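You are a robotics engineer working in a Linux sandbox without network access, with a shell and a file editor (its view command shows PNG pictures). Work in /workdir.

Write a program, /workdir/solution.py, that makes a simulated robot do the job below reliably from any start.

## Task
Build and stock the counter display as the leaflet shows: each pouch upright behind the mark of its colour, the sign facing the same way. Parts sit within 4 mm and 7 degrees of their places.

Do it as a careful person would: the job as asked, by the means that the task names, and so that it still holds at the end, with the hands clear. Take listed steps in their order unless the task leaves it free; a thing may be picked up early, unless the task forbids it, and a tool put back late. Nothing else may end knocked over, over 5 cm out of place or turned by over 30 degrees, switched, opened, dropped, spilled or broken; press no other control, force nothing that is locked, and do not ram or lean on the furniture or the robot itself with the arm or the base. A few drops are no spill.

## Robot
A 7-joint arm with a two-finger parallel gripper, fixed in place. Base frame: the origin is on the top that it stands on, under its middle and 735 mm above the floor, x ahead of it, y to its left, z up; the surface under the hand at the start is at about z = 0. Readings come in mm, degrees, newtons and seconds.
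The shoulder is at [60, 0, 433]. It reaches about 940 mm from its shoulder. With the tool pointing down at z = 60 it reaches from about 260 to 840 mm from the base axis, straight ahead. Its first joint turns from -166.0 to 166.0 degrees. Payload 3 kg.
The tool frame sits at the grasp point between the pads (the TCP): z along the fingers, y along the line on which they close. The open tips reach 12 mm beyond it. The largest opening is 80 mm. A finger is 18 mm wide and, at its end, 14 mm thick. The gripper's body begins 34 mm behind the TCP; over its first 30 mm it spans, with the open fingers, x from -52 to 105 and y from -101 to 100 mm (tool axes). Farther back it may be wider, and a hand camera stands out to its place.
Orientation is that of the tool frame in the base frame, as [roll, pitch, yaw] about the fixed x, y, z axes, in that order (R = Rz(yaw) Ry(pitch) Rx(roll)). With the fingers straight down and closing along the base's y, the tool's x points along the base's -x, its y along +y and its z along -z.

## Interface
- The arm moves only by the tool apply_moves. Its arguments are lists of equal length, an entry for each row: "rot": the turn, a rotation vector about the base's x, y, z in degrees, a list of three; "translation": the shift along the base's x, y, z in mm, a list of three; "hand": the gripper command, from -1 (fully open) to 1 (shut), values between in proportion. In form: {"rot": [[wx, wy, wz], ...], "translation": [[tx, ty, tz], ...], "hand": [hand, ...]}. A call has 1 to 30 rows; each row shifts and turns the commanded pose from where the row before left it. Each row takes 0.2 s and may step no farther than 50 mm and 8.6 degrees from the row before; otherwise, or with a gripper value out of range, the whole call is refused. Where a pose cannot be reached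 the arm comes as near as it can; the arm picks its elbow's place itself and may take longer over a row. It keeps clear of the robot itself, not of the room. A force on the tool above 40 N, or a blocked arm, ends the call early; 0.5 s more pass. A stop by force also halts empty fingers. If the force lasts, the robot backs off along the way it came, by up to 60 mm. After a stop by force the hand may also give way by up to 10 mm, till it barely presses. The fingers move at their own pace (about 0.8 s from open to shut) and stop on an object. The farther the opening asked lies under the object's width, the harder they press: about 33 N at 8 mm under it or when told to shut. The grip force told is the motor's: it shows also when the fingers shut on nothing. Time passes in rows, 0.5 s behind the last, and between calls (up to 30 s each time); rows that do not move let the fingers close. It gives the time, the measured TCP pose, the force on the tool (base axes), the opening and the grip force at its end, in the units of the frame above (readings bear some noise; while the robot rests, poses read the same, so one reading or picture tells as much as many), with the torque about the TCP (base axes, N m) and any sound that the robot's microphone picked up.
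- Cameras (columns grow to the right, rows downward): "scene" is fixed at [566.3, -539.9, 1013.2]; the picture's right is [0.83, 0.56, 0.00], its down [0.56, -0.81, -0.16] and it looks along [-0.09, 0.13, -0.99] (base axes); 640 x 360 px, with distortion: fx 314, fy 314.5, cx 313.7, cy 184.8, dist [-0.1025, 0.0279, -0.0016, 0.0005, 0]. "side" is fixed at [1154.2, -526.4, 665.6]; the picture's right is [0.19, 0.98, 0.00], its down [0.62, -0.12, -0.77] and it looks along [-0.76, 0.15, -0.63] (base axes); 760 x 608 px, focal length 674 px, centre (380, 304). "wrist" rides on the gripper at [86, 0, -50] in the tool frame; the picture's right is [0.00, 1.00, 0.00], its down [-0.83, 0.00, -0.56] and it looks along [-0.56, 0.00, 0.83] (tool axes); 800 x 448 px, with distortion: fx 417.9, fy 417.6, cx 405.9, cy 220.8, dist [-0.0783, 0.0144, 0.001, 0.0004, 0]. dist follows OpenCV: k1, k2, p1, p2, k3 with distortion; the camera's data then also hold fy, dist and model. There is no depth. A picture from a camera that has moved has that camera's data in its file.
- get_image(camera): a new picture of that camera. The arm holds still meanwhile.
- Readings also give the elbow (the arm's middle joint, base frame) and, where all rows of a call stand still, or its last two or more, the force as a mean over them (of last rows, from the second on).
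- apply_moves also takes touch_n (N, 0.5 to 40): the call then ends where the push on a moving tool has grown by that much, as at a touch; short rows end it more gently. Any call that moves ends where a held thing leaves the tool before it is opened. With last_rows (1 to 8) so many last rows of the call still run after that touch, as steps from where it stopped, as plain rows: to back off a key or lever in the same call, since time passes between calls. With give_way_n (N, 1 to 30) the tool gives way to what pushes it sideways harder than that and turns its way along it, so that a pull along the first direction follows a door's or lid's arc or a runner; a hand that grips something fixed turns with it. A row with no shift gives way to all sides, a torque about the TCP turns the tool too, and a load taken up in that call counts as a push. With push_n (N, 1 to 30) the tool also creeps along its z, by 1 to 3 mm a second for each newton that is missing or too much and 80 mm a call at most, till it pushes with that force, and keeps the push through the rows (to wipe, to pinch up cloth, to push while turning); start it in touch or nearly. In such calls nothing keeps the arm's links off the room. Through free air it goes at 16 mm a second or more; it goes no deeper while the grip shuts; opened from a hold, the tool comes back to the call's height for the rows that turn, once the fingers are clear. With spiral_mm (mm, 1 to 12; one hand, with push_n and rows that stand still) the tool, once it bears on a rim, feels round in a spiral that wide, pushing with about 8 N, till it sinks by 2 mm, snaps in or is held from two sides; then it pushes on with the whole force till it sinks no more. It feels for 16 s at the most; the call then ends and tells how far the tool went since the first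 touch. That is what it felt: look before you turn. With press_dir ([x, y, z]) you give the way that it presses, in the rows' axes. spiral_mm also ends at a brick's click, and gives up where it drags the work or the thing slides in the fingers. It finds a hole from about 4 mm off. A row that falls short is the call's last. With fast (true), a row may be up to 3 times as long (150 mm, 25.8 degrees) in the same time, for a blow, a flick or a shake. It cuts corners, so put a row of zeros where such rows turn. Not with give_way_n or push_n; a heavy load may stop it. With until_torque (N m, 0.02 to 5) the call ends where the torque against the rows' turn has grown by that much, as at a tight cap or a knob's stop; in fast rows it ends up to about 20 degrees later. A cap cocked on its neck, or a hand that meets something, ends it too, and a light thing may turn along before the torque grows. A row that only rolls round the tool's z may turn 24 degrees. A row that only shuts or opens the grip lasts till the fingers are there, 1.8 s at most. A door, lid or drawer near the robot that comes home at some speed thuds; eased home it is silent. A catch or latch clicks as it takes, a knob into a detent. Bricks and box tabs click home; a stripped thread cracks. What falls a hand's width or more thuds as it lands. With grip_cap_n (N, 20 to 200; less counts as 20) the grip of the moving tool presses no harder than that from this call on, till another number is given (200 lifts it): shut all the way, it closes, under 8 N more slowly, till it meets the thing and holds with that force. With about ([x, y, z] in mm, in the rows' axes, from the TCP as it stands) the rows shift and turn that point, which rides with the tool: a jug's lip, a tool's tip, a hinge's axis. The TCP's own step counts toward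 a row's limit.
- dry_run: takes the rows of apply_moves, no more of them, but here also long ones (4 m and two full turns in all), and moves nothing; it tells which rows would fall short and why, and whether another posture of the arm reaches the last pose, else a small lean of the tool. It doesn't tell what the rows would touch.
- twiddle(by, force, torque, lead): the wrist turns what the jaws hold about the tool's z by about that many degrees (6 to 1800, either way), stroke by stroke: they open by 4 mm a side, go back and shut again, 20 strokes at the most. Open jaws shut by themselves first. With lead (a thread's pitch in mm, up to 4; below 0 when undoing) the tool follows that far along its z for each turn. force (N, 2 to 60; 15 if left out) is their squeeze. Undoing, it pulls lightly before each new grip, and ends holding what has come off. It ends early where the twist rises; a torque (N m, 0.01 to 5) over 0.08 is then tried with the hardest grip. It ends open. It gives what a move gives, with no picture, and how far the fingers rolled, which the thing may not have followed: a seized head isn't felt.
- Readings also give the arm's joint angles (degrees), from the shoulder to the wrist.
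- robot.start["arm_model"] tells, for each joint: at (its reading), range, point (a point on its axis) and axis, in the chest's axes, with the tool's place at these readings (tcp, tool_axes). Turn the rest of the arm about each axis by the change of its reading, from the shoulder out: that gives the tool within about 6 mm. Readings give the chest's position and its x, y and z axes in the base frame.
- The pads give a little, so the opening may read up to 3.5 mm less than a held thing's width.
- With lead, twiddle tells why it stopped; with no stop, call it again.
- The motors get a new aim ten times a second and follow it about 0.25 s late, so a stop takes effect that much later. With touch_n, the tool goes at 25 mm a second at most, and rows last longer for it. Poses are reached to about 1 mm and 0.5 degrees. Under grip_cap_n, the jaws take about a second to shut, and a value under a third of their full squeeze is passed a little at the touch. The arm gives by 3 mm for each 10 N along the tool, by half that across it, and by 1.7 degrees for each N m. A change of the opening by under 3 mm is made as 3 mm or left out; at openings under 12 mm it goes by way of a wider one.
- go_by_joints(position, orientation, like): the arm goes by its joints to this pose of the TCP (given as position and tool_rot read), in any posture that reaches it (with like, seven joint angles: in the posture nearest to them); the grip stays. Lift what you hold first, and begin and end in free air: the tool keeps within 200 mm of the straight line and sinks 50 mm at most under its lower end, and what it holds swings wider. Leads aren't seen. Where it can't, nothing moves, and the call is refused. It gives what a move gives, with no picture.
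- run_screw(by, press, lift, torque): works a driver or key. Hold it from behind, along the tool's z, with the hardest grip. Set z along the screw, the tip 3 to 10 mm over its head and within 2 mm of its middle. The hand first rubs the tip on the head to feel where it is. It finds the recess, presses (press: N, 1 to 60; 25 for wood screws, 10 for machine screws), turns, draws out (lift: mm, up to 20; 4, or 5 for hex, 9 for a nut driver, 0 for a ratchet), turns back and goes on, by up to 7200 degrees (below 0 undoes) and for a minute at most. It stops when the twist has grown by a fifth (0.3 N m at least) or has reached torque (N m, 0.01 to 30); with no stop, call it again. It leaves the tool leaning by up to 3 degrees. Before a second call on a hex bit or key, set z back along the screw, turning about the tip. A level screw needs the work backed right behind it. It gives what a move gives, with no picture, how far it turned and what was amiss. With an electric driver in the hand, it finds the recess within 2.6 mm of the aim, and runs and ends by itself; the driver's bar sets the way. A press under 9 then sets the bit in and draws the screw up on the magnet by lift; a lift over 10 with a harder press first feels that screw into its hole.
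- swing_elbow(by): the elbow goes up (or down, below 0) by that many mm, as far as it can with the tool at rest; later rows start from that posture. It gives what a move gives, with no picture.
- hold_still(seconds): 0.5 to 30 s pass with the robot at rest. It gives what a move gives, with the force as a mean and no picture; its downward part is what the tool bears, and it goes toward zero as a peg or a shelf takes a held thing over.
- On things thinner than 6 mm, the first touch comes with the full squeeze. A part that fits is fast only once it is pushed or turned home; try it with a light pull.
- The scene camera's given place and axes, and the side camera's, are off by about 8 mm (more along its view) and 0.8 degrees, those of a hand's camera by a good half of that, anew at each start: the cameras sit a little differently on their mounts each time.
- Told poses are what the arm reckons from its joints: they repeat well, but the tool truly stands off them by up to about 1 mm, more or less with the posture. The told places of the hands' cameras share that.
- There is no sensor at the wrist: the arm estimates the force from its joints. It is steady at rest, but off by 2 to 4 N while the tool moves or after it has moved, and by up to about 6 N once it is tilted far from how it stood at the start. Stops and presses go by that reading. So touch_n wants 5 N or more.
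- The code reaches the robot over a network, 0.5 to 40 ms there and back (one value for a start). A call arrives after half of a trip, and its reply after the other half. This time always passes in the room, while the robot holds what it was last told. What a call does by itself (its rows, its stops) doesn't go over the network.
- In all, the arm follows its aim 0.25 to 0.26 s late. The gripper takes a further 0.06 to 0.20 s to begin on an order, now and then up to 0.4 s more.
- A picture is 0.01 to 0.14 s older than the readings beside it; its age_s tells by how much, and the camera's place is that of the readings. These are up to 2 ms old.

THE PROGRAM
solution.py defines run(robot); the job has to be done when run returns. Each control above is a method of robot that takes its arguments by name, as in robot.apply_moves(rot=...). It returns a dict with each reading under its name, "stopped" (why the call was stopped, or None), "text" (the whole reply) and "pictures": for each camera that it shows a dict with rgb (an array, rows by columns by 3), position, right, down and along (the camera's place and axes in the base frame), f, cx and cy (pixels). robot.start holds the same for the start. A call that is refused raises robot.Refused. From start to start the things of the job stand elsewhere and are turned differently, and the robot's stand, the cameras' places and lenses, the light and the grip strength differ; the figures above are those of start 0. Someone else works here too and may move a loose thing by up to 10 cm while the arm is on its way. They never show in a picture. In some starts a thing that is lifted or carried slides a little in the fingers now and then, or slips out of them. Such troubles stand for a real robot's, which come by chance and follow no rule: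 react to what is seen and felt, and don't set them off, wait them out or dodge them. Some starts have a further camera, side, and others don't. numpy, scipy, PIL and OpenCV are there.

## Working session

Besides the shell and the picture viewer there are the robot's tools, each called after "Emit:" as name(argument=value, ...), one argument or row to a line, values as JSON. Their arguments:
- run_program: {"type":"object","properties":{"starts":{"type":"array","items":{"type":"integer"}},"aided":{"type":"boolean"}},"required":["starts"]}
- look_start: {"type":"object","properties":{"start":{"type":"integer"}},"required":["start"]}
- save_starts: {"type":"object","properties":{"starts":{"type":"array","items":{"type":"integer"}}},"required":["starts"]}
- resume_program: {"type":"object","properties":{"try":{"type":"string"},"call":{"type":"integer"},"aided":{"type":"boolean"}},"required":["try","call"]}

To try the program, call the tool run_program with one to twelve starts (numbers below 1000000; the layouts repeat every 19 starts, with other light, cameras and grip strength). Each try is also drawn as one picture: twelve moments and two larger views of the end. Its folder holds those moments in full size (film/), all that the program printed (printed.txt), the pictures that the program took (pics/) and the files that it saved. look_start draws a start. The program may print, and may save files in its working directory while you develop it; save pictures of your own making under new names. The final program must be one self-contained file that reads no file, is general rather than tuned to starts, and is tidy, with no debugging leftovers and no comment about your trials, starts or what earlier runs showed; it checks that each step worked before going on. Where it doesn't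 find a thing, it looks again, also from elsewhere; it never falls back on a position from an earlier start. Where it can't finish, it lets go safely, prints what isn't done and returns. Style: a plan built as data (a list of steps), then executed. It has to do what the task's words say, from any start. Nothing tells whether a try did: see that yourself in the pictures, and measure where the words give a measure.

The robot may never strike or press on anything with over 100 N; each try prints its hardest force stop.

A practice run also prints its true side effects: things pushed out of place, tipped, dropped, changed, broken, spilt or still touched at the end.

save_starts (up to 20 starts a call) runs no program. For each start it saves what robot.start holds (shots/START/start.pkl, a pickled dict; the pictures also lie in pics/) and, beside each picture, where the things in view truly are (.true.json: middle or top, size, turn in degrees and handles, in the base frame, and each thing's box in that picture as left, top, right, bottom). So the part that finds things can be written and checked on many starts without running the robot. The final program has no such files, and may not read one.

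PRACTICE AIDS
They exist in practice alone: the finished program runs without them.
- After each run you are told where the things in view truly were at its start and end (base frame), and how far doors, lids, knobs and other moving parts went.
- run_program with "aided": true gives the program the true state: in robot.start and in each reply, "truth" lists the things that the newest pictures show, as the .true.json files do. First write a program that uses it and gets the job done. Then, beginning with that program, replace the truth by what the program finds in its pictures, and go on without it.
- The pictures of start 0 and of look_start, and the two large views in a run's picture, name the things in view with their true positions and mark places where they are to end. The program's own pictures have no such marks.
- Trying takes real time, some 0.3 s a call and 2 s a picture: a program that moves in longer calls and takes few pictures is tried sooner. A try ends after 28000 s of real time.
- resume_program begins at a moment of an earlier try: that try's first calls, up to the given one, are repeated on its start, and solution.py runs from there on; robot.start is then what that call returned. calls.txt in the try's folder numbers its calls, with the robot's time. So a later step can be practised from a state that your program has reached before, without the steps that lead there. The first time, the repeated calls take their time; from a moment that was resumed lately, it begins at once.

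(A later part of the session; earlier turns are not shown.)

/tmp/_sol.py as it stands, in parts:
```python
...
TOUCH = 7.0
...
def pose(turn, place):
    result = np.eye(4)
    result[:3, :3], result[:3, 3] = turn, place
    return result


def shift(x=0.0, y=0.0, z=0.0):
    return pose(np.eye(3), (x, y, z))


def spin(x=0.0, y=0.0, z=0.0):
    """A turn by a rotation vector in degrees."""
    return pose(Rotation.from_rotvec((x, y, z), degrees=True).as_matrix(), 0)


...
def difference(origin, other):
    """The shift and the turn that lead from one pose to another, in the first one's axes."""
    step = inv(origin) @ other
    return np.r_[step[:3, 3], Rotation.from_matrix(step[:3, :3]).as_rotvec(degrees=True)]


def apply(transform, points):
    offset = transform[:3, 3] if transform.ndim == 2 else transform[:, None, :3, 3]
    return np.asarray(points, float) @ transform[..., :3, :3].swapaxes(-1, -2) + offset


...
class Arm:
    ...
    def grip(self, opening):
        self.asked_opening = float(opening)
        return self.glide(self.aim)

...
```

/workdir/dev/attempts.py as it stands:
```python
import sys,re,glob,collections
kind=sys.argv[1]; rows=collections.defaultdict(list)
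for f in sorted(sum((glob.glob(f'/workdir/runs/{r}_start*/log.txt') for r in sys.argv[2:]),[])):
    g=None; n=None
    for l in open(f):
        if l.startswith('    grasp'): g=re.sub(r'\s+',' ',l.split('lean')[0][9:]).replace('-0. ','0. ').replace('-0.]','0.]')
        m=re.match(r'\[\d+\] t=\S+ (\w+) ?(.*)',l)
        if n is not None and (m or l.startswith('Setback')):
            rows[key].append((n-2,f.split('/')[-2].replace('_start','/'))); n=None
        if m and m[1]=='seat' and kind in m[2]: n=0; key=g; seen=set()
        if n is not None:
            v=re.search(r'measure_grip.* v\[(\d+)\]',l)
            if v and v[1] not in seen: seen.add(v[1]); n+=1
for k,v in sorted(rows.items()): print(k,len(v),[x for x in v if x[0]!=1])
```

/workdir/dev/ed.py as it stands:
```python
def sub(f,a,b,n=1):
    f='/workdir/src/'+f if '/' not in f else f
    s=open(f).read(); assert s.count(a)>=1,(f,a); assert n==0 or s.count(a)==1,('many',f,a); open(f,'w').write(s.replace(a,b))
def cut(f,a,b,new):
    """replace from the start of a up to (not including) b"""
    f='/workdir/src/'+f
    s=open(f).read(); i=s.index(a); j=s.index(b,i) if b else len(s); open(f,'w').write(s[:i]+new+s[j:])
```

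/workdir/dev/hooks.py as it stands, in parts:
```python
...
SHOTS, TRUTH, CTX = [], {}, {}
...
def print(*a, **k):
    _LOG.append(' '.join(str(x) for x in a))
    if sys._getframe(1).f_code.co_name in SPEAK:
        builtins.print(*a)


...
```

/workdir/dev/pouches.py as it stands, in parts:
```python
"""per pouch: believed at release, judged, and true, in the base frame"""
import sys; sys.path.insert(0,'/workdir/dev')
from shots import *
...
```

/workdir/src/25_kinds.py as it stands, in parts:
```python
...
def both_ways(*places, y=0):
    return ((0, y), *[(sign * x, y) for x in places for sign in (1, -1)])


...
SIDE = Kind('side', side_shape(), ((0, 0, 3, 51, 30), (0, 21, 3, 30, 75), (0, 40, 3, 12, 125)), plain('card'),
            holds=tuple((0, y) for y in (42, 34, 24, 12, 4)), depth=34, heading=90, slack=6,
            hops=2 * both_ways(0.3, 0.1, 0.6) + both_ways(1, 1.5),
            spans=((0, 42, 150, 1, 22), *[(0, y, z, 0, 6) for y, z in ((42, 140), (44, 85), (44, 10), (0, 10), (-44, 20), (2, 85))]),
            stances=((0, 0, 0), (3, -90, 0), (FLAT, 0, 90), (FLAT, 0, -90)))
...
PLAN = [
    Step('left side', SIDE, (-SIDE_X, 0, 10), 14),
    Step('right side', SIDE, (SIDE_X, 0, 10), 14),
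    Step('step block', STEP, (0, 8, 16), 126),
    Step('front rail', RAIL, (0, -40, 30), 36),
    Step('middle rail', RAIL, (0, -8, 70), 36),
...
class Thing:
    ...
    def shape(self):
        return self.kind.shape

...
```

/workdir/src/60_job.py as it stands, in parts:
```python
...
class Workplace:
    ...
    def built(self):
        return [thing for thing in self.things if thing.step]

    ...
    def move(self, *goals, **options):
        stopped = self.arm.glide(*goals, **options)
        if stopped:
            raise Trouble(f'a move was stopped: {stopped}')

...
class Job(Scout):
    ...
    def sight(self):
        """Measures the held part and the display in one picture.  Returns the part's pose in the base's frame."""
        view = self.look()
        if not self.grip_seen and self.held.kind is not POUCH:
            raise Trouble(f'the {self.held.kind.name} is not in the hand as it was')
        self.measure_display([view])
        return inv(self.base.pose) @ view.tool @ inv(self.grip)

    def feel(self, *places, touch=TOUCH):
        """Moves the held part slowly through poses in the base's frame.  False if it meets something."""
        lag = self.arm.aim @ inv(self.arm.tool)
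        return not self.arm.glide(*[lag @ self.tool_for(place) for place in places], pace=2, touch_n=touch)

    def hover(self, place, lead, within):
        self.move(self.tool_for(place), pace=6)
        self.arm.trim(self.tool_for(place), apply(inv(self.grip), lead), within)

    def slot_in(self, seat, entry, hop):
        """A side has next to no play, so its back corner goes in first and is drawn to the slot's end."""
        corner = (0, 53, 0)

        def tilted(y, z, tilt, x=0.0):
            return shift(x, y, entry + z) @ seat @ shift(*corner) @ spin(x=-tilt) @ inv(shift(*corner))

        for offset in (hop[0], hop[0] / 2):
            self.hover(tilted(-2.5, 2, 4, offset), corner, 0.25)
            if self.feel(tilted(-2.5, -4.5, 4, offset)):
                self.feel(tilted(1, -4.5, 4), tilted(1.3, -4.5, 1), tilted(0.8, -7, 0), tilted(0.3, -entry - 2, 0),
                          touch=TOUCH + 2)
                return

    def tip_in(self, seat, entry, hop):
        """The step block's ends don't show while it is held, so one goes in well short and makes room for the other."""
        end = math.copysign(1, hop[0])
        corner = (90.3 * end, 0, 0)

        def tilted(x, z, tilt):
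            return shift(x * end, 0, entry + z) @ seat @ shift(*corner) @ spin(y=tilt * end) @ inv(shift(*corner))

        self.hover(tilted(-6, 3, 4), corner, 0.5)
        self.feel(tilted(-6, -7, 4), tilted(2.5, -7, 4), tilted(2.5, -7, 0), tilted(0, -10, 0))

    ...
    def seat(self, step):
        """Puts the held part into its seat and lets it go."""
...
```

```bash
cd /workdir; python3 dev/attempts.py side 015 016 020 021; grep -n "seat .*side" runs/020_start18/log.txt runs/021_start2/log.txt runs/021_start6/log.txt runs/015_start11/log.txt
```

```text
 [ 0. 12. 108.42] z [ 0. 0.26 -0.97] x [0. 0.97 0.26]  3 []
 [ 0. 12. 109.] z [ 0. 0.37 -0.93] x [0. 0.93 0.37]  1 []
 [ 0. 12. 112.86] z [ 0. 0.48 -0.87] x [0. 0.87 0.48]  1 [(4, '021/2')]
 [ 0. 4. 95.5] z [ 0. 0.37 -0.93] x [0. 0.93 0.37]  25 [(2, '015/13'), (3, '015/14'), (-2, '015/8'), (2, '016/16'), (2, '016/18'), (3, '016/6'), (16, '020/18')]
 [ 0. 4. 95.86] z [ 0. 0.48 -0.87] x [0. 0.87 0.48]  6 [(11, '021/2')]
 [ 0. 4. 96.] z [ 0. 0.59 -0.81] x [0. -0.81 -0.59]  1 []
 [ 0. 4. 96.] z [ 0. 0.59 -0.81] x [0. 0.81 0.59]  1 []
 [ 0. 42. 146.] z [ 0. 0. -1.] x [0. -1. 0.]  1 [(4, '021/3')]
 [ 0. 42. 146.] z [0. 0. -1.] x [ 0. 1. 0.]  18 [(19, '015/11'), (2, '016/4'), (-2, '020/17'), (19, '021/6'), (19, '021/6')]
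 [ 0. 42. 147.14] z [0. -0.14 -0.99] x [0. -0.99 0.14]  2 [(2, '020/17')]
 [ 0. 42. 147.92] z [0. -0.26 -0.97] x [0. -0.97 0.26]  4 []
runs/020_start18/log.txt:49:[96] t=209.7 seat left side
runs/020_start18/log.txt:71:[146] t=275.2 seat right side
runs/021_start2/log.txt:41:[73] t=153.4 seat left side
runs/021_start2/log.txt:158:[298] t=448.9 seat right side
runs/021_start6/log.txt:39:[75] t=153.0 seat left side
runs/021_start6/log.txt:283:[459] t=1060.9 seat right side
runs/021_start6/log.txt:393:[721] t=1299.0 seat right side
runs/021_start6/log.txt:522:[1019] t=1585.5 seat right side
runs/015_start11/log.txt:43:[87] t=177.5 seat left side
runs/015_start11/log.txt:247:[448] t=605.2 seat left side
```

```bash
cd /workdir; cat src/20_vision.py
```

```text
# ---------------------------------------------------------------- pictures and edge fitting

# Doubts for edge fits: shifts along and turns about the x, y and z of a part or, for a held one, of the tool.
STILL = (1.5, 1.5, 0.6, 0.3, 0.3, 0.7)
ACROSS = (0.3, 1.2, 0.4, 0.3, 0.3, 0.7)
SEATED = (1.5, 1.5, 1.5, 1.5, 1, 1)
ADRIFT = (1.5, 1.5, 1.5, 2, 2, 2)
ROUGH = (7, 7, 10, 1.2, 1.2, 3)
FIRM = (0.8, 1.2, 0.6, 0.4, 0.4, 0.4)
SLID = (3, 1.2, 6, 0.6, 4, 0.5)
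SWUNG = (3, 1.2, 6, 0.6, 14, 0.5)
TWISTED = (3, 3, 3, 6, 5, 4)


def sample(image, pixels):
    return cv2.remap(image, pixels.astype(np.float32), None, cv2.INTER_CUBIC, borderMode=cv2.BORDER_REPLICATE)


class View:
    """One picture with its camera.  eye is the camera's pose: x right, y down, z along the view."""

    def __init__(self, picture):
        self.rgb = np.asarray(picture['rgb'])
        self.smooth = cv2.GaussianBlur(self.rgb.astype(np.float32), (0, 0), 0.6)
        axes = Rotation.from_matrix(np.array([picture[key] for key in ('right', 'down', 'along')]).T).as_matrix()
        self.told = pose(axes, picture['position'])
        self.eye = self.told
        self.focal = np.array([picture['f'], picture.get('fy', picture['f'])])
        self.centre = np.array([picture['cx'], picture['cy']])
        self.lens = picture.get('dist', [0] * 5)
        self.size = np.array(self.rgb.shape[1::-1])
        self.tool = None
        self.opening = None
        self.carried = []
        self.counter_tint = None
        self.likenesses = {}

    @cached_property
    def vividness(self):
        """How pure the colour is, with thin lettering filled in."""
        purity = 1 - (self.smooth.min(2) + 8) / (self.smooth.max(2) + 8)
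        return cv2.morphologyEx(purity, cv2.MORPH_CLOSE, cv2.getStructuringElement(cv2.MORPH_ELLIPSE, (7, 7)))

    @cached_property
    def tint(self):
        return -np.diff(np.log(cv2.GaussianBlur(self.smooth, (0, 0), 1).clip(0) + 8))

    def likeness(self, colour):
        """How well each pixel shows a colour, from 0 to 1."""
        if colour in self.likenesses:
            return self.likenesses[colour]
        if colour in TINTS:
            off = (self.tint - self.counter_tint - TINTS[colour][:2]) / TINTS[colour][2:]
            likeness = np.exp(-0.7 * (off ** 4).sum(2))
        else:
            hue, width, purity = COLOURS[colour]
            hues = cv2.cvtColor(self.smooth, cv2.COLOR_RGB2HSV)[..., 0]
            likeness = np.exp(-(wrap(hues - hue) / width) ** 4) * np.clip(0.5 + (self.vividness - purity) / 0.16, 0, 1)
        return self.likenesses.setdefault(colour, likeness.astype(np.float32))

    def project(self, points, eye=None):
        """Pixels of the points; those behind or far beside the camera land outside the picture."""
        local = apply(inv(self.eye if eye is None else eye), points)
        depth = np.maximum(local[..., 2], 1e-3)
        x, y = np.clip(local[..., 0] / depth, -1.6, 1.6), np.clip(local[..., 1] / depth, -1.6, 1.6)
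        k1, k2, p1, p2, k3 = self.lens
        r2 = x * x + y * y
        gain = 1 + r2 * (k1 + r2 * (k2 + r2 * k3))
        bent = np.stack([x * gain + 2 * p1 * x * y + p2 * (r2 + 2 * x * x),
                         y * gain + 2 * p2 * x * y + p1 * (r2 + 2 * y * y)], -1)
        return bent * self.focal + self.centre

    def contains(self, pixels, margin=5):
        return ((pixels > margin) & (pixels < self.size - 1 - margin)).all(-1)

    def blocked(self, points, others, shape=None):
        """At what share of its length each line of sight meets the hand, its load or another thing; inf if not."""
        blockers = [(other.shape, other.pose, 0.8) for other in (*others, *self.carried)]
        if shape is not None:
            blockers.append((*shape, -0.1))
        if self.tool is not None:
            blockers.append((finger_shape(round(self.opening)), self.tool, 2.0))
        shares = np.full(len(points), np.inf)
        for blocker, place, grown in blockers:
            back = inv(place)
            local, eye = apply(back, points), apply(back, self.eye[:3, 3])
            ray = local - eye
            share = np.clip(ray @ (blocker.middle - eye) / (ray * ray).sum(1), 0, 1)
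            close = np.linalg.norm(eye + share[:, None] * ray - blocker.middle, axis=1) < blocker.radius + 3
            if close.any():
                shares[close] = np.minimum(shares[close], blocker.entry(eye, local[close], grown))
        return shares

    def open_to(self, points, shape=None, others=()):
        """Which points are in the picture and not hidden."""
        seen = self.contains(self.project(points))
        seen[seen] = np.isinf(self.blocked(points[seen], others, shape))
        return seen

    def depths(self, things):
        """How far along the view the things are at each pixel; inf where there is none."""
        grid = np.stack(np.meshgrid(*[np.arange(1.5, size, 4) for size in self.size]), -1)
        flat = cv2.undistortPoints(((grid - self.centre) / self.focal).reshape(-1, 1, 2), np.eye(3), np.array(self.lens, float))
        shares = self.blocked(apply(self.eye, 2000 * np.c_[flat[:, 0], np.ones(len(flat))]), things)
        return 2000 * shares.reshape(grid.shape[:2]).repeat(4, 0).repeat(4, 1)[:self.size[1], :self.size[0]]


class Probes:
    """Short scans across the edges that a thing should show in a view."""

    def __init__(self, view, shape, place, chosen, reach):
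        self.view, self.reach = view, reach
        self.local = shape.points[chosen]
        points = apply(place, self.local)
        self.pixels = view.project(points)
        along = view.project(points + shape.tangents[chosen] @ place[:3, :3].T) - self.pixels
        along /= np.linalg.norm(along, axis=1, keepdims=True) + 1e-9
        self.normals = along[:, ::-1] * (-1, 1)
        self.weights = self.uncrowded(shape.edge_numbers[chosen])
        steps = np.arange(-reach - 1, reach + 1.1, 0.5)
        line = self.pixels[:, None] + steps[:, None] * self.normals[:, None]
        image = view.vividness if shape.labelled else view.smooth
        scan = sum(sample(image, line + k * along[:, None]) for k in (-1.5, 0, 1.5)) / 3
        if shape.labelled:
            slope = 6 * (scan[:, :-2] - scan[:, 2:]).clip(0)
        else:
            scan /= 2 * np.sqrt(scan.mean((1, 2), keepdims=True).clip(0) + 20)
            slope = np.linalg.norm(scan[:, 2:] - scan[:, :-2], axis=2)
        before, self.slope, after = slope[:, :-2], slope[:, 1:-1], slope[:, 2:]
        floor = max(0.1, 2.2 * np.percentile(slope, 30))
        self.peaks = (self.slope > before) & (self.slope >= after) & (self.slope > floor)
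        self.strength = np.where(self.peaks, self.slope / (self.slope + 3 * floor), 0)
        self.offsets = steps[2:-2] + 0.25 * (before - after) / np.minimum(before - 2 * self.slope + after, -1e-6)

    def uncrowded(self, edge_numbers):
        """Less weight where a parallel edge lies so close that the two blur into one."""
        weights = np.ones(len(self.pixels))
        a, b = cKDTree(self.pixels).query_pairs(9, output_type='ndarray').T
        across = np.abs(((self.pixels[a] - self.pixels[b]) * self.normals[a]).sum(1))
        parallel = np.abs((self.normals[a] * self.normals[b]).sum(1)) > 0.95
        crowded = (edge_numbers[a] != edge_numbers[b]) & parallel & (across < 3.2)
        weights[a[crowded]] = weights[b[crowded]] = 0.15
        return weights

    def slopes(self, transforms):
        """How far each edge moves across itself under each of these changed poses (thing, eye)."""
        moved = [self.view.project(apply(place, self.local), eye) for place, eye in transforms]
        return ((np.array(moved) - self.pixels) * self.normals).sum(2).T

    def votes(self, offsets, blur):
        """The support for each column of trial offsets."""
        width = np.arange(-int(4 * blur) - 1, int(4 * blur) + 2)
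        table = np.zeros_like(self.strength)
        padded = np.pad(self.strength, ((0, 0), (len(width) // 2,) * 2))
        for start, k in enumerate(width):
            np.maximum(table, padded[:, start:start + table.shape[1]] * np.exp(-(k / 2 / blur) ** 2 / 2), out=table)
        table[:, [0, -1]] = 0
        index = np.clip(np.rint(2 * (offsets + self.reach)), 0, table.shape[1] - 1).astype(int)
        return self.weights @ np.take_along_axis(table, index, 1)

    def nearest(self, blur):
        """The offset of the likeliest edge in each scan, and its weight (0 where there is none)."""
        score = np.where(self.peaks, np.sqrt(self.slope) * np.exp(-(self.offsets / blur) ** 2 / 2), 0)
        rows, best = np.arange(len(score)), score.argmax(1)
        return self.offsets[rows, best], self.strength[rows, best] * self.weights

    def found(self):
        return (self.peaks & (np.abs(self.offsets) < 0.9)).any(1)


@dataclass
class Fit:
    pose: np.ndarray
    support: float = 0.0    # the share of the expected edges that are there
    count: float = 0.0      # how many edge points were expected
    ends: float = 0.0       # the same share for the edges that fix the place along the pivot's x

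    def good(self, support=0.6, count=25):
        return self.support >= support and self.count >= count


def probe(views, shape, place, others, reach, shown=None):
    """Probes for each view, and which edge points they stand for."""
    if shown is None:
        shown = [view.open_to(apply(place, shape.points), (shape, place), others) for view in views]
    return [Probes(view, shape, place, chosen, reach) for view, chosen in zip(views, shown) if chosen.sum() > 3], shown


def fit_edges(views, shape, place, doubt, others=(), pivot=None):
    """Moves a shape from a guessed pose till its edges lie on those in the views.

    doubt holds the guess's standard deviations: shifts along and turns about the axes of pivot,
    a pose in the shape's frame.
    """
    doubt = np.maximum(np.array(doubt, float), 1e-4)
    pivot = shift(*shape.middle) if pivot is None else pivot
    change, width = np.zeros(6), 1.0
    random = np.random.default_rng(0)

    def placed(step):
        return place @ pivot @ nudge(step) @ inv(pivot)

    def linear(probes):
        return probes.slopes([(placed(change + 0.01 * axis), None) for axis in np.eye(6)]) / 0.01

    for _ in range(4):
        scans, _ = probe(views, shape, placed(change), others, 1)
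        if not scans:
            return Fit(place)
        slopes = [linear(scan) for scan in scans]
        sway = np.percentile(np.linalg.norm(np.vstack(slopes) * doubt * width, axis=1), 70)
        if sway < 1:
            break
        scans, _ = probe(views, shape, placed(change), others, int(min(3 * sway + 3, 70)))
        trials, scale = random.normal(size=(1500, 6)) * doubt * width, width
        for _ in range(3):
            trials[0] = 0 if scale == width else trials[0]
            score = sum(scan.votes(slope @ trials.T, max(0.7, sway * scale / width / 5))
                        for scan, slope in zip(scans, slopes))
            score = score / (score.max() + 1e-9) - 0.004 * (((change + trials) / doubt) ** 2).sum(1)
            leaders = trials[np.argsort(-score)[:20]]
            scale *= 0.4
            trials = np.vstack([leaders, np.repeat(leaders, 30, 0) + random.normal(size=(600, 6)) * doubt * scale])
        change, width = change + leaders[0], width * 0.3
    shown = None
    for blur in (2.5, 2.0, 1.5, 1.2, 1.0, 1.0):
        scans, shown = probe(views, shape, placed(change), others, 5, shown)
        if not scans:
            return Fit(place)
        slopes = np.vstack([linear(scan) for scan in scans])
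        offsets, weights = np.hstack([scan.nearest(blur) for scan in scans])
        step = np.zeros(6)
        for _ in range(4):
            trust = weights / (1 + ((offsets - slopes @ step) / (0.4 * blur)) ** 2) ** 2 / EDGE_NOISE ** 2
            normal = slopes.T * trust @ slopes + np.diag(doubt ** -2)
            step = np.linalg.solve(normal, slopes.T @ (trust * offsets) - change / doubt ** 2)
        change += step
    weights, found = np.hstack([(scan.weights, scan.found()) for scan in scans])
    across = weights * (np.abs(slopes[:, 0]) > 0.3 * np.linalg.norm(slopes[:, :3], axis=1))
    return Fit(placed(change), weights @ found / weights.sum(), weights.sum(), across @ found / (across.sum() + 1))


def calibrate(views, shape, place, mount):
    """Fits the hand camera's offset on its mount and a level shape's pose to views from all round.

    Returns the offset, the pose, and the worst view's share of edges that are where they should be.
    """
    doubt = np.r_[6, 6, 12, 1, 1, 1, 20, 20, 0.7, 0.1, 0.1, 5, np.tile([0.3, 0.3, 0.3, 0.03, 0.03, 0.03], len(views))]
    sightings = []
    for view in views:
        view.eye = view.told @ mount
        own = fit_edges([view], shape, place, (6, 6, 6, 0.8, 0.8, 1.5))
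        own = fit_edges([view], shape, own.pose, (1, 1, 2, 0.5, 0.5, 0.3))
        scans, _ = probe([view], shape, own.pose, (), 5)
        if not scans or not own.good():
            return mount, place, 0.0
        offsets, weights = scans[0].nearest(1.0)
        sightings.append((scans[0], offsets, weights / (1 + (offsets / 0.4) ** 2) ** 2))
    level = shift(*place[:2, 3]) @ spin(z=yaw_of(place))

    def misfits(values):
        return [scan.slopes([(level @ nudge(values[6:12]), scan.view.told @ nudge(values[:6]) @ nudge(wobble))])[:, 0]
                - offsets for (scan, offsets, _), wobble in zip(sightings, values[12:].reshape(-1, 6))]

    def cost(values):
        edges = [misfit * np.sqrt(weights) / EDGE_NOISE for misfit, (_, _, weights) in zip(misfits(values), sightings)]
        return np.hstack(edges + [values / doubt])

    values = least_squares(cost, np.zeros(len(doubt)), x_scale=doubt, max_nfev=12).x
    wobble = np.abs(values[12:] / doubt[12:]).max()
    shares = [np.average(np.abs(misfit) < 1, weights=weights) for misfit, (_, _, weights) in zip(misfits(values), sightings)]
    return nudge(values[:6]), level @ nudge(values[6:12]), min(shares) if wobble < 6 else 0.0
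```

```bash
cd /workdir; sed -n 68,175p runs/020_start18/log.txt | grep -v "fit fit" | cut -c1-210
```

```text
    held display side v36 off [0.01 1.2  0.1 ] tilt 0 o=5.4
    fit measure_grip ['side'] v[36] d=[0.15 2.16 0.07 0.25 0.12 0.32] s=0.97 n=94 ends=0.94
[146] t=275.2 seat right side
    held display side v37 off [-1.61  0.7  -0.9 ] tilt 0 o=5.4
    fit measure_grip ['side'] v[37] d=[-0.75  1.52 -0.15  0.13  0.15  0.21] s=0.96 n=94 ends=0.94
    held display side v38 off [-1.58  1.47  0.02] tilt 0 o=5.4
    fit measure_grip ['side'] v[38] d=[-0.79  1.25 -0.16  0.11 -0.03  0.18] s=0.98 n=92 ends=0.96
  [159] apply_moves t=291.6 p=[399.1, -245.0, 122.8] F=[0.2, -2.3, -0.7] o=5.4 j=[-32, 24, -2, 139, -8, 34, -10] stop=stopped in row 4: the force on the tool changed by as much a []
  [165] apply_moves t=296.8 p=[399.3, -245.7, 122.6] F=[0.3, -1.3, 0.4] o=5.4 j=[-32, 24, -2, 139, -8, 35, -10] stop=stopped in row 4: the force on the tool changed by as much a []
    held display side v39 off [-0.84  2.13 -0.29] tilt 4 o=5.4
    fit measure_grip ['side'] v[39] d=[-0.82  1.23 -0.18 -0.04  0.31  0.11] s=0.90 n=92 ends=0.88
  [174] apply_moves t=303.6 p=[398.1, -244.1, 123.3] F=[0.0, -1.7, 0.0] o=5.4 j=[-32, 23, -2, 140, -8, 34, -10] stop=stopped in row 3: the force on the tool changed by as much a []
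  [181] apply_moves t=310.8 p=[398.9, -245.4, 119.0] F=[3.1, -2.5, 1.0] o=5.4 j=[-32, 25, -2, 138, -8, 36, -10] stop=stopped in row 8: the force on the tool changed by as much a []
    held display side v40 off [-0.67  1.88  0.34] tilt 2 o=5.4
    fit measure_grip ['side'] v[40] d=[-0.51  1.43 -0.11  0.23  0.06  0.24] s=0.94 n=90 ends=0.96
  [190] apply_moves t=317.9 p=[397.8, -245.6, 122.6] F=[0.9, 0.0, -0.1] o=5.4 j=[-32, 24, -2, 139, -8, 35, -11] stop=stopped in row 3: the force on the tool changed by as much a []
  [193] apply_moves t=320.7 p=[398.1, -245.8, 122.9] F=[0.2, -1.6, 1.8] o=5.4 j=[-32, 24, -2, 139, -8, 34, -11] stop=stopped in row 4: the force on the tool changed by as much a []
    held display side v41 off [-0.85  1.55 -0.27] tilt 4 o=5.4
    fit measure_grip ['side'] v[41] d=[-0.6   1.16 -0.12  0.18  0.32  0.2 ] s=0.90 n=92 ends=0.83
  [202] apply_moves t=327.9 p=[395.5, -244.8, 122.5] F=[0.8, -1.4, -0.8] o=5.4 j=[-32, 24, -2, 140, -8, 34, -11] stop=stopped in row 4: the force on the tool changed by as much a []
  [208] apply_moves t=332.9 p=[395.6, -244.6, 122.7] F=[0.4, -0.7, 0.1] o=5.4 j=[-32, 24, -3, 140, -8, 34, -11] stop=stopped in row 4: the force on the tool changed by as much a []
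    held display side v42 off [-0.4   2.12 -0.21] tilt 4 o=5.4
    fit measure_grip ['side'] v[42] d=[-0.54  1.39 -0.11  0.12  0.68  0.19] s=0.91 n=92 ends=0.88
  [217] apply_moves t=340.2 p=[396.3, -244.4, 122.3] F=[0.1, -1.3, 0.4] o=5.4 j=[-32, 24, -2, 140, -8, 34, -11] stop=stopped in row 4: the force on the tool changed by as much a []
  [223] apply_moves t=345.5 p=[396.1, -245.2, 118.7] F=[0.8, -0.5, 0.5] o=5.4 j=[-32, 24, -3, 140, -8, 33, -11] stop=stopped in row 4: the force on the tool changed by as much a []
    held display side v43 off [-1.07  1.39 -0.37] tilt 3 o=5.4
    fit measure_grip ['side'] v[43] d=[-0.72  1.34 -0.15  0.05  1.12  0.16] s=0.94 n=90 ends=0.00
  [232] apply_moves t=353.0 p=[395.7, -244.5, 118.5] F=[0.1, -0.8, -1.0] o=5.4 j=[-32, 24, -3, 140, -8, 32, -11] stop=stopped in row 4: the force on the tool changed by as much a []
  [238] apply_moves t=358.4 p=[396.0, -244.6, 118.5] F=[1.0, -1.4, 0.2] o=5.4 j=[-32, 24, -3, 140, -8, 32, -11] stop=stopped in row 4: the force on the tool changed by as much a []
    held display side v44 off [-0.86  2.05 -0.12] tilt 4 o=5.4
    fit measure_grip ['side'] v[44] d=[-0.89  1.19 -0.19  0.08  1.25  0.16] s=0.93 n=90 ends=0.00
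  [247] apply_moves t=365.9 p=[395.0, -245.5, 118.6] F=[-0.5, -0.9, -0.2] o=5.4 j=[-32, 24, -3, 140, -7, 32, -12] stop=stopped in row 4: the force on the tool changed by as much a []
  [249] apply_moves t=368.2 p=[395.7, -245.1, 118.7] F=[-0.9, -1.8, 0.6] o=5.4 j=[-32, 24, -3, 140, -8, 32, -11] stop=stopped in row 4: the force on the tool changed by as much a []
    held display side v45 off [-1.04  2.28 -0.3 ] tilt 4 o=5.4
    fit measure_grip ['side'] v[45] d=[-0.63  1.55 -0.14 -0.04  1.15  0.14] s=0.93 n=90 ends=0.00
  [259] apply_moves t=377.2 p=[396.4, -245.3, 119.1] F=[1.9, -1.5, 1.9] o=5.4 j=[-32, 24, -3, 139, -8, 35, -10] stop=stopped in row 7: the force on the tool changed by as much a []
    held display side v46 off [-1.05  1.79  0.4 ] tilt 2 o=5.4
    fit measure_grip ['side'] v[46] d=[-0.73  1.49 -0.16 -0.01  0.88  0.15] s=0.93 n=90 ends=0.91
  [268] apply_moves t=384.4 p=[396.1, -244.7, 122.8] F=[-0.2, -1.7, 0.7] o=5.4 j=[-32, 23, -3, 140, -8, 33, -11] stop=stopped in row 3: the force on the tool changed by as much a []
  [274] apply_moves t=389.1 p=[395.7, -244.8, 122.9] F=[0.9, -0.3, -0.7] o=5.4 j=[-32, 23, -3, 140, -8, 32, -11] stop=stopped in row 3: the force on the tool changed by as much a []
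    held display side v47 off [-1.36  1.12  0.4 ] tilt 4 o=5.4
EVENT     moved v47 call 276 display base [376.0, -337.0, 12.0] yaw 75.0 tilt 0 from [379.0, -338.0, 12.0] yaw 74.0
    fit measure_grip ['side'] v[47] d=[-0.82  1.31 -0.18  0.08  0.9   0.17] s=0.89 n=92 ends=0.88
  [284] apply_moves t=398.1 p=[392.8, -244.3, 118.7] F=[-0.7, -1.7, 0.4] o=5.4 j=[-31, 24, -3, 140, -8, 33, -11] stop=stopped in row 5: the force on the tool changed by as much a []
    held display side v48 off [-1.03  2.22 -0.34] tilt 3 o=5.4
    fit measure_grip ['side'] v[48] d=[-0.76  1.68 -0.16  0.05  0.88  0.19] s=0.93 n=90 ends=0.91
  [294] apply_moves t=407.4 p=[395.8, -244.5, 119.1] F=[0.3, -1.3, -0.1] o=5.4 j=[-31, 24, -4, 139, -8, 35, -11] stop=stopped in row 8: the force on the tool changed by as much a []
    held display side v49 off [-1.08  2.03  0.4 ] tilt 2 o=5.4
    fit measure_grip ['side'] v[49] d=[-0.7   1.12 -0.15  0.05  0.69  0.14] s=0.90 n=92 ends=0.88
  [303] apply_moves t=414.3 p=[393.2, -243.8, 122.6] F=[0.9, -1.3, -0.4] o=5.4 j=[-31, 23, -4, 140, -8, 33, -11] stop=stopped in row 3: the force on the tool changed by as much a []
  [309] apply_moves t=419.7 p=[393.4, -244.4, 122.6] F=[0.4, -1.5, 0.9] o=5.4 j=[-31, 23, -4, 141, -8, 33, -12] stop=stopped in row 4: the force on the tool changed by as much a []
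    held display side v50 off [-0.47  2.31 -0.1 ] tilt 4 o=5.4
    fit measure_grip ['side'] v[50] d=[-0.46  1.5  -0.1   0.08  0.9   0.19] s=0.93 n=92 ends=0.88
  [318] apply_moves t=426.8 p=[394.7, -244.4, 122.8] F=[0.9, -1.6, 1.2] o=5.4 j=[-31, 23, -4, 140, -8, 33, -12] stop=stopped in row 4: the force on the tool changed by as much a []
  [324] apply_moves t=431.8 p=[395.2, -244.4, 122.4] F=[-0.3, -1.5, 0.0] o=5.4 j=[-31, 24, -4, 140, -7, 33, -12] stop=stopped in row 3: the force on the tool changed by as much a []
    held display side v51 off [-1.23  1.91 -0.24] tilt 4 o=5.4
    fit measure_grip ['side'] v[51] d=[-0.31  1.24 -0.07  0.11  1.1   0.17] s=0.91 n=92 ends=0.88
  [333] apply_moves t=439.5 p=[393.2, -244.8, 118.5] F=[-1.0, -0.8, 1.3] o=5.4 j=[-31, 24, -4, 141, -7, 32, -12] stop=stopped in row 4: the force on the tool changed by as much a []
  [336] apply_moves t=442.5 p=[393.5, -244.3, 118.6] F=[0.1, -0.5, 0.9] o=5.4 j=[-31, 24, -4, 141, -8, 31, -12] stop=stopped in row 4: the force on the tool changed by as much a []
    held display side v52 off [-0.83  1.54 -0.29] tilt 4 o=5.4
    fit measure_grip ['side'] v[52] d=[-0.73  1.46 -0.16 -0.14  1.03  0.1 ] s=0.94 n=90 ends=0.00
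  [345] apply_moves t=449.6 p=[393.8, -244.3, 118.5] F=[-0.2, -1.7, 1.2] o=5.4 j=[-31, 24, -4, 141, -8, 32, -12] stop=stopped in row 3: the force on the tool changed by as much a []
  [348] apply_moves t=452.6 p=[393.8, -245.2, 122.5] F=[-0.4, -1.8, 1.8] o=5.4 j=[-31, 23, -4, 140, -8, 33, -12] stop=stopped in row 4: the force on the tool changed by as much a []
    held display side v53 off [-1.48  2.4   0.02] tilt 3 o=5.4
    fit measure_grip ['side'] v[53] d=[-0.42  1.2  -0.09  0.21  1.32  0.21] s=0.90 n=92 ends=0.88
  [357] apply_moves t=459.6 p=[393.7, -243.6, 123.1] F=[0.1, -1.1, 0.4] o=5.4 j=[-31, 23, -4, 141, -7, 32, -12] stop=stopped in row 3: the force on the tool changed by as much a []
  [364] apply_moves t=468.1 p=[397.2, -245.3, 105.9] F=[0.5, -1.2, 1.2] o=5.4 j=[-30, 27, -4, 137, -7, 36, -12] stop=stopped in row 13: the force on the tool changed by as much  []
    held display side v54 off [-1.11  1.55 -0.35] tilt 0 o=5.4
    fit measure_grip ['side'] v[54] d=[-0.44  1.23 -0.09  0.39  1.2   0.28] s=0.95 n=82 ends=0.95
[366] t=469.2 release
[368] t=471.9 inspect
    fit judge ['side'] v[55, 56] d=[ 0.04  0.41  0.65  0.19 -0.08 -0.33] s=0.89 n=336 ends=0.91
[378] t=485.0 select step block
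[378] t=485.0 select step block
    grasp [-32.  16.  65.] z [-0.  0. -1.] x [ 1. -0. -0.] lean -5 cost 17.7 at [ 717.57 -495.05    4.94] seat [ 0.  8. 16.] width 5.5 cpu 4.7
[378] t=485.0 take step block
    held blue step block v60 off [-1.53 -0.15  0.03] tilt 5 o=5.6
    fit measure_grip ['step block'] v[60] d=[-0.01  1.09 -0.7  -0.21  0.2   0.65] s=0.79 n=73 ends=0.00
[399] t=528.3 seat step block
    held blue step block v61 off [-2.06  1.91 -1.37] tilt 0 o=5.6
    fit measure_grip ['step block'] v[61] d=[-0.01  1.58  0.04  0.04  0.01  0.7 ] s=0.76 n=71 ends=0.00
    held blue step block v62 off [-1.93  1.87 -0.27] tilt 0 o=5.6
    fit measure_grip ['step block'] v[62] d=[-0.01  1.65 -0.09 -0.02  0.04  0.71] s=0.72 n=75 ends=0.00
    fit measure_grip ['step block'] v[62] d=[-0.09  1.21 -0.87 -0.01 -0.06  0.76] s=0.78 n=73 ends=0.00
    fit measure_grip ['step block'] v[62] d=[-0.02  1.48 -0.33 -0.1   0.95  0.18] s=0.66 n=80 ends=0.00
```

```bash
cd /workdir; sed -n 283,325p runs/021_start6/log.txt | cut -c1-190; echo; sed -n 43,75p runs/015_start11/log.txt | cut -c1-190
```

```text
[459] t=1060.9 seat right side
    held display side v106 off [-0.29  0.59 -0.74] tilt 0 o=5.9
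    fit measure_grip ['side'] v[106] d=[-0.37  0.11 -0.03 -0.02 -0.12  0.  ] s=1.00 n=78 ends=0.67
    fit fit ['base'] v[106] d=[-0.31  1.62 -0.57  0.17  0.07 -0.03] s=0.96 n=296 ends=0.99
    held display side v107 off [-0.84  0.92 -0.27] tilt 0 o=5.9
    fit measure_grip ['side'] v[107] d=[-0.4  -0.05 -0.04 -0.03 -0.2  -0.  ] s=0.90 n=74 ends=0.67
    fit fit ['base'] v[107] d=[-0.2  -0.83 -0.04  0.09  0.05 -0.  ] s=0.92 n=359 ends=0.96
  [473] apply_moves t=1078.6 p=[328.9, -281.7, 167.8] F=[-1.3, 2.5, 2.4] o=5.9 j=[-44, 10, -1, 158, 5, 11, -34] stop=stopped in row 7: the force on the tool changed by as much a []
    held display side v108 off [-0.5   0.09  0.01] tilt 2 o=5.9
    fit measure_grip ['side'] v[108] d=[-0.46  0.2  -0.    0.01 -0.2   0.  ] s=0.97 n=76 ends=0.00
    fit fit ['base'] v[108] d=[ 0.46  0.31 -0.13  0.16  0.02 -0.02] s=0.97 n=350 ends=0.98
  [483] apply_moves t=1087.6 p=[330.5, -281.6, 168.4] F=[-0.1, 0.0, 1.1] o=5.9 j=[-42, 10, -3, 157, 3, 12, -32] stop=stopped in row 8: the force on the tool changed by as much a []
    held display side v109 off [-0.72 -0.3   1.1 ] tilt 2 o=5.9
    fit measure_grip ['side'] v[109] d=[-0.44  0.27 -0.   -0.02 -0.13  0.01] s=0.92 n=76 ends=0.00
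    fit fit ['base'] v[109] d=[-0.17 -0.17 -0.09  0.15  0.03  0.01] s=0.97 n=351 ends=0.98
  [492] apply_moves t=1095.1 p=[327.9, -280.7, 165.2] F=[-0.7, 0.6, -1.1] o=5.9 j=[-46, 10, 1, 159, 10, 7, -38] stop=stopped in row 4: the force on the tool changed by as much a []
  [498] apply_moves t=1100.1 p=[328.2, -281.3, 170.7] F=[-0.7, 1.4, -1.5] o=5.9 j=[-47, 9, 2, 159, 12, 9, -40] stop=stopped in row 3: the force on the tool changed by as much a []
    held display side v110 off [-0.95 -0.41  0.3 ] tilt 5 o=5.9
    fit measure_grip ['side'] v[110] d=[-0.51  0.23 -0.   -0.18 -0.15  0.  ] s=0.92 n=74 ends=0.00
    fit fit ['base'] v[110] d=[ 0.03  0.06 -0.11  0.14 -0.02  0.02] s=0.95 n=357 ends=0.96
  [508] apply_moves t=1109.1 p=[330.5, -282.4, 168.0] F=[-1.6, 0.3, -0.6] o=5.9 j=[-42, 10, -3, 157, 5, 12, -33] stop=stopped in row 8: the force on the tool changed by as much a []
    held display side v111 off [-1.16 -0.91  0.65] tilt 3 o=5.9
    fit measure_grip ['side'] v[111] d=[-0.22  0.46 -0.   -0.07  0.02  0.01] s=0.84 n=74 ends=0.00
    fit fit ['base'] v[111] d=[ 0.21 -0.2  -0.29  0.15  0.04 -0.03] s=0.96 n=351 ends=0.98
  [517] apply_moves t=1116.2 p=[328.4, -281.0, 170.6] F=[0.4, 0.8, -1.8] o=5.9 j=[-45, 9, 0, 159, 10, 8, -37] stop=stopped in row 3: the force on the tool changed by as much a []
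  [524] apply_moves t=1123.2 p=[330.9, -281.6, 167.3] F=[-1.4, 0.2, 0.1] o=5.9 j=[-41, 10, -4, 157, 5, 12, -33] stop=stopped in row 8: the force on the tool changed by as much a []
    held display side v112 off [-0.88 -2.18  1.55] tilt 3 o=5.9
    fit measure_grip ['side'] v[112] d=[-0.28 -0.07 -0.   -0.2  -0.01 -0.  ] s=0.78 n=76 ends=0.00
    fit fit ['base'] v[112] d=[-0.35  0.19 -0.36  0.17  0.01  0.03] s=0.95 n=350 ends=0.98
  [533] apply_moves t=1132.3 p=[332.2, -281.3, 166.8] F=[-0.5, 1.1, 1.4] o=5.9 j=[-39, 10, -6, 157, 5, 12, -32] stop=stopped in row 10: the force on the tool changed by as much  []
    held display side v113 off [-0.21 -2.95  1.8 ] tilt 4 o=5.9
    fit measure_grip ['side'] v[113] d=[-0.46  0.28 -0.   -0.13 -0.11  0.01] s=0.78 n=74 ends=0.00
    fit fit ['base'] v[113] d=[ 0.26 -0.08 -0.11  0.15 -0.02  0.02] s=0.96 n=350 ends=0.98
  [543] apply_moves t=1141.8 p=[332.8, -283.4, 167.2] F=[0.3, 1.2, -1.7] o=5.9 j=[-38, 10, -7, 156, 5, 13, -33] stop=stopped in row 10: the force on the tool changed by as much  []
EVENT     held display side v114 off [-1.07 -2.77  2.75] tilt 3 o=5.9
    fit measure_grip ['side'] v[114] d=[-0.35  0.36 -0.   -0.31 -0.07  0.01] s=0.80 n=76 ends=0.00
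    fit fit ['base'] v[114] d=[ 0.08 -0.09 -0.25  0.1   0.02 -0.01] s=0.96 n=350 ends=0.98
  [552] apply_moves t=1148.8 p=[327.8, -280.6, 170.4] F=[-1.1, 1.3, -0.2] o=5.9 j=[-41, 9, -3, 159, 12, 8, -39] stop=stopped in row 4: the force on the tool changed by as much a []
  [559] apply_moves t=1155.3 p=[329.6, -280.8, 166.0] F=[-0.9, 1.3, 0.2] o=5.9 j=[-38, 10, -6, 158, 8, 10, -36] stop=stopped in row 6: the force on the tool changed by as much a []
    held display side v115 off [-0.99 -2.55  1.76] tilt 5 o=5.9
    fit measure_grip ['side'] v[115] d=[-0.3   0.05 -0.   -0.43 -0.03  0.  ] s=0.82 n=74 ends=0.00
    fit fit ['base'] v[115] d=[-0.12  0.02 -0.15  0.08  0.08 -0.02] s=0.95 n=350 ends=0.98
  [568] apply_moves t=1162.1 p=[328.5, -280.5, 170.3] F=[1.2, 0.9, -0.9] o=5.9 j=[-41, 9, -3, 159, 13, 8, -40] stop=stopped in row 4: the force on the tool changed by as much a []

[87] t=177.5 seat left side
    held display side v27 off [-0.9   1.38 -0.77] tilt 0 o=5.9
    fit measure_grip ['side'] v[27] d=[-0.32 -0.48 -0.01 -0.02 -0.14 -0.02] s=0.99 n=74 ends=0.67
    fit measure_grip ['side'] v[27] d=[-0.99 -0.48  0.66 -0.02  0.02 -0.04] s=0.99 n=74 ends=0.67
    fit measure_grip ['side'] v[27] d=[-0.79 -0.46  1.11 -0.01 -0.13 -0.03] s=0.99 n=84 ends=0.67
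    fit fit ['base'] v[27] d=[ 0.14 -0.07 -0.16  0.11 -0.03  0.06] s=0.95 n=379 ends=0.99
    held display side v28 off [ 0.61  0.8  -0.66] tilt 0 o=5.9
    fit measure_grip ['side'] v[28] d=[ 0.19 -0.29  0.13  0.09  0.37 -0.02] s=0.84 n=86 ends=0.67
    fit measure_grip ['side'] v[28] d=[ 2.19 -0.34 -1.91 -0.06 -4.82 -0.03] s=0.96 n=74 ends=0.67
    fit measure_grip ['side'] v[28] d=[ 0.23 -0.35 -0.94 -0.06 -3.62 -0.03] s=0.93 n=96 ends=0.20
    fit fit ['base'] v[28] d=[ 0.06 -0.29 -0.07  0.08 -0.2   0.02] s=0.94 n=441 ends=0.97
  [102] apply_moves t=195.7 p=[428.2, -273.4, 170.5] F=[0.5, -0.2, 1.2] o=5.9 j=[-36, 16, 0, 145, -2, 18, -136] stop=stopped in row 3: the force on the tool changed by as much a []
  [108] apply_moves t=200.3 p=[427.9, -271.7, 170.5] F=[0.9, 0.1, 1.9] o=5.9 j=[-36, 16, 0, 145, -2, 18, -137] stop=stopped in row 3: the force on the tool changed by as much a []
EVENT     held display side v29 off [ 0.3   2.71 -5.28] tilt 0 o=5.9
    fit measure_grip ['side'] v[29] d=[-0.07 -0.12 -0.01 -0.14  0.04 -0.02] s=0.93 n=89 ends=0.00
    fit measure_grip ['side'] v[29] d=[-0.49 -0.09 -3.57 -0.11  0.12 -0.02] s=0.99 n=83 ends=0.33
    fit measure_grip ['side'] v[29] d=[ 0.55 -0.11 -0.98 -0.13 -0.4  -0.02] s=0.97 n=71 ends=0.33
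    fit fit ['base'] v[29] d=[-0.   -0.08  0.07  0.03 -0.25  0.01] s=0.95 n=437 ends=0.98
  [115] apply_moves t=205.8 p=[428.3, -274.0, 170.4] F=[0.1, 0.3, 1.3] o=5.9 j=[-36, 16, 0, 145, -2, 18, -137] stop=stopped in row 4: the force on the tool changed by as much a []
  [118] apply_moves t=208.3 p=[428.6, -272.5, 170.3] F=[1.3, 0.7, 1.0] o=5.9 j=[-36, 16, 0, 145, -2, 18, -136] stop=stopped in row 3: the force on the tool changed by as much a []
EVENT     held display side v30 off [ 1.13  2.54 -5.  ] tilt 0 o=5.9
    fit measure_grip ['side'] v[30] d=[-0.27  0.07 -0.08 -0.11 -0.16 -0.  ] s=0.98 n=89 ends=0.67
    fit measure_grip ['side'] v[30] d=[-1.1   0.07 -1.12 -0.11  0.32 -0.  ] s=0.97 n=78 ends=0.67
    fit measure_grip ['side'] v[30] d=[-1.37  0.06 -1.78 -0.12  0.55 -0.01] s=0.98 n=88 ends=0.67
    fit fit ['base'] v[30] d=[-0.07  0.03 -0.08  0.05 -0.12 -0.05] s=0.93 n=436 ends=0.99
  [124] apply_moves t=212.9 p=[428.9, -273.7, 170.1] F=[0.3, 0.6, 0.3] o=5.9 j=[-37, 16, 0, 145, -2, 18, -137] stop=stopped in row 3: the force on the tool changed by as much a []
  [128] apply_moves t=216.3 p=[428.4, -273.4, 170.2] F=[0.5, 0.4, 0.4] o=5.9 j=[-36, 16, 0, 145, -2, 18, -136] stop=stopped in row 3: the force on the tool changed by as much a []
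EVENT     held display side v31 off [ 0.42  3.3  -4.99] tilt 0 o=5.9
    fit measure_grip ['side'] v[31] d=[-0.22  0.21 -0.04 -0.11 -0.11  0.  ] s=0.95 n=94 ends=0.33
    fit measure_grip ['side'] v[31] d=[ 0.05  0.22 -0.02 -0.1  -0.52  0.01] s=0.96 n=83 ends=0.00
    fit measure_grip ['side'] v[31] d=[-1.44  0.22  0.47 -0.1   0.82  0.01] s=0.97 n=79 ends=0.67
    fit fit ['base'] v[31] d=[ 0.11 -0.4   0.03 -0.   -0.16 -0.  ] s=0.99 n=433 ends=0.99
  [137] apply_moves t=223.2 p=[428.6, -273.9, 170.4] F=[1.1, 1.6, 0.2] o=5.9 j=[-36, 16, 0, 145, -2, 18, -136] stop=stopped in row 4: the force on the tool changed by as much a []
```

```bash
cd /workdir; cat dev/ed.py; python3 - <<'E'
import sys; sys.path.insert(0,'/workdir/dev')
from ed import *
cut('60_job.py','    def slot_in(','    def tip_in(','''    def slot_in(self, seat, entry, hop):
        """A side has next to no play.  One point of its back corner dips into the slot and is swept to the slot's
        wall, then drawn to its end, so far that the base yields a little; only then does the rest come down."""
        corner = (0, 53, 0)

        def tilted(x, y, z, tilt=0, roll=0):
            return shift(hop[0] + x, hop[1] + y, entry + z) @ seat @ shift(*corner) @ spin(-tilt, roll) @ inv(shift(*corner))

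        self.hover(tilted(-2, -5, 2.5, 6, 7), corner, 0.5)
        self.feel(tilted(-2, -5, -3, 6, 7))
        self.feel(tilted(2, -5, -3, 6, 7), tilted(0, -5, -4.5, 6), tilted(0, 2, -4.5, 6), tilted(0, 4, -4.5, 1),
                  tilted(0, 4, -7), tilted(0, 0, -entry - 2), touch=TOUCH + 4)

''')
sub('25_kinds.py',"hops=2 * both_ways(0.3, 0.1, 0.6) + both_ways(1, 1.5),","hops=((0, 0), (0, 0), (-2, 2), (2, -2), (0, 4)),")
E
cat > dev/x1.py <<'E'
SUBSET, REPEATS, ERR = [0, 1], 7, (1.8, 2.5, 0.6)
_slot0, _undone0 = Job.slot_in, Job.undone


def _slot(self, seat, entry, hop):
    if CTX.get('did') is not self.held:
        CTX['did'] = self.held
        rng = np.random.default_rng(int(abs(self.base.pose[0, 3])) + len(self.built()))
        out = []
        for k in range(REPEATS):
            e = rng.uniform(-1, 1, 3) * ERR
            b0 = self.base.pose
            _slot0(self, shift(e[0], e[1]) @ seat @ spin(z=e[2]), entry, (0, 0))
            text = str(self.arm.reading['stopped'])[:17]
            try:
                place = self.sight()
            except Trouble as t:
                builtins.print('trouble', t, e); self.move(shift(z=20) @ self.arm.aim, pace=6); builtins.print(out); raise
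            short = np.abs(apply(place, SIDE.shape.corners) - apply(seat, SIDE.shape.corners))[:, 2].max()
            print('    TRIAL', e, 'short %.1f' % short, text, 'base', difference(b0, self.base.pose))
            out.append('ok' if short < 6 else f'FAIL {e.round(1)} {short:.1f} {text}')
            self.move(shift(z=max(0, seat[2, 3] + entry + 4 - place[2, 3])) @ self.arm.aim, pace=6)
            self.sight()
        builtins.print('grip', self.grip[:3, 3].round(), out)
    _slot0(self, seat, entry, hop)


Job.slot_in = _slot
Job.undone = lambda self: [s for s in _undone0(self) if PLAN.index(s) in SUBSET]
E
dev/build.sh x1
```

```text
def sub(f,a,b,n=1):
    f='/workdir/src/'+f if '/' not in f else f
    s=open(f).read(); assert s.count(a)>=1,(f,a); assert n==0 or s.count(a)==1,('many',f,a); open(f,'w').write(s.replace(a,b))
def cut(f,a,b,new):
    """replace from the start of a up to (not including) b"""
    f='/workdir/src/'+f
    s=open(f).read(); i=s.index(a); j=s.index(b,i) if b else len(s); open(f,'w').write(s[:i]+new+s[j:])
2168 solution.py
```

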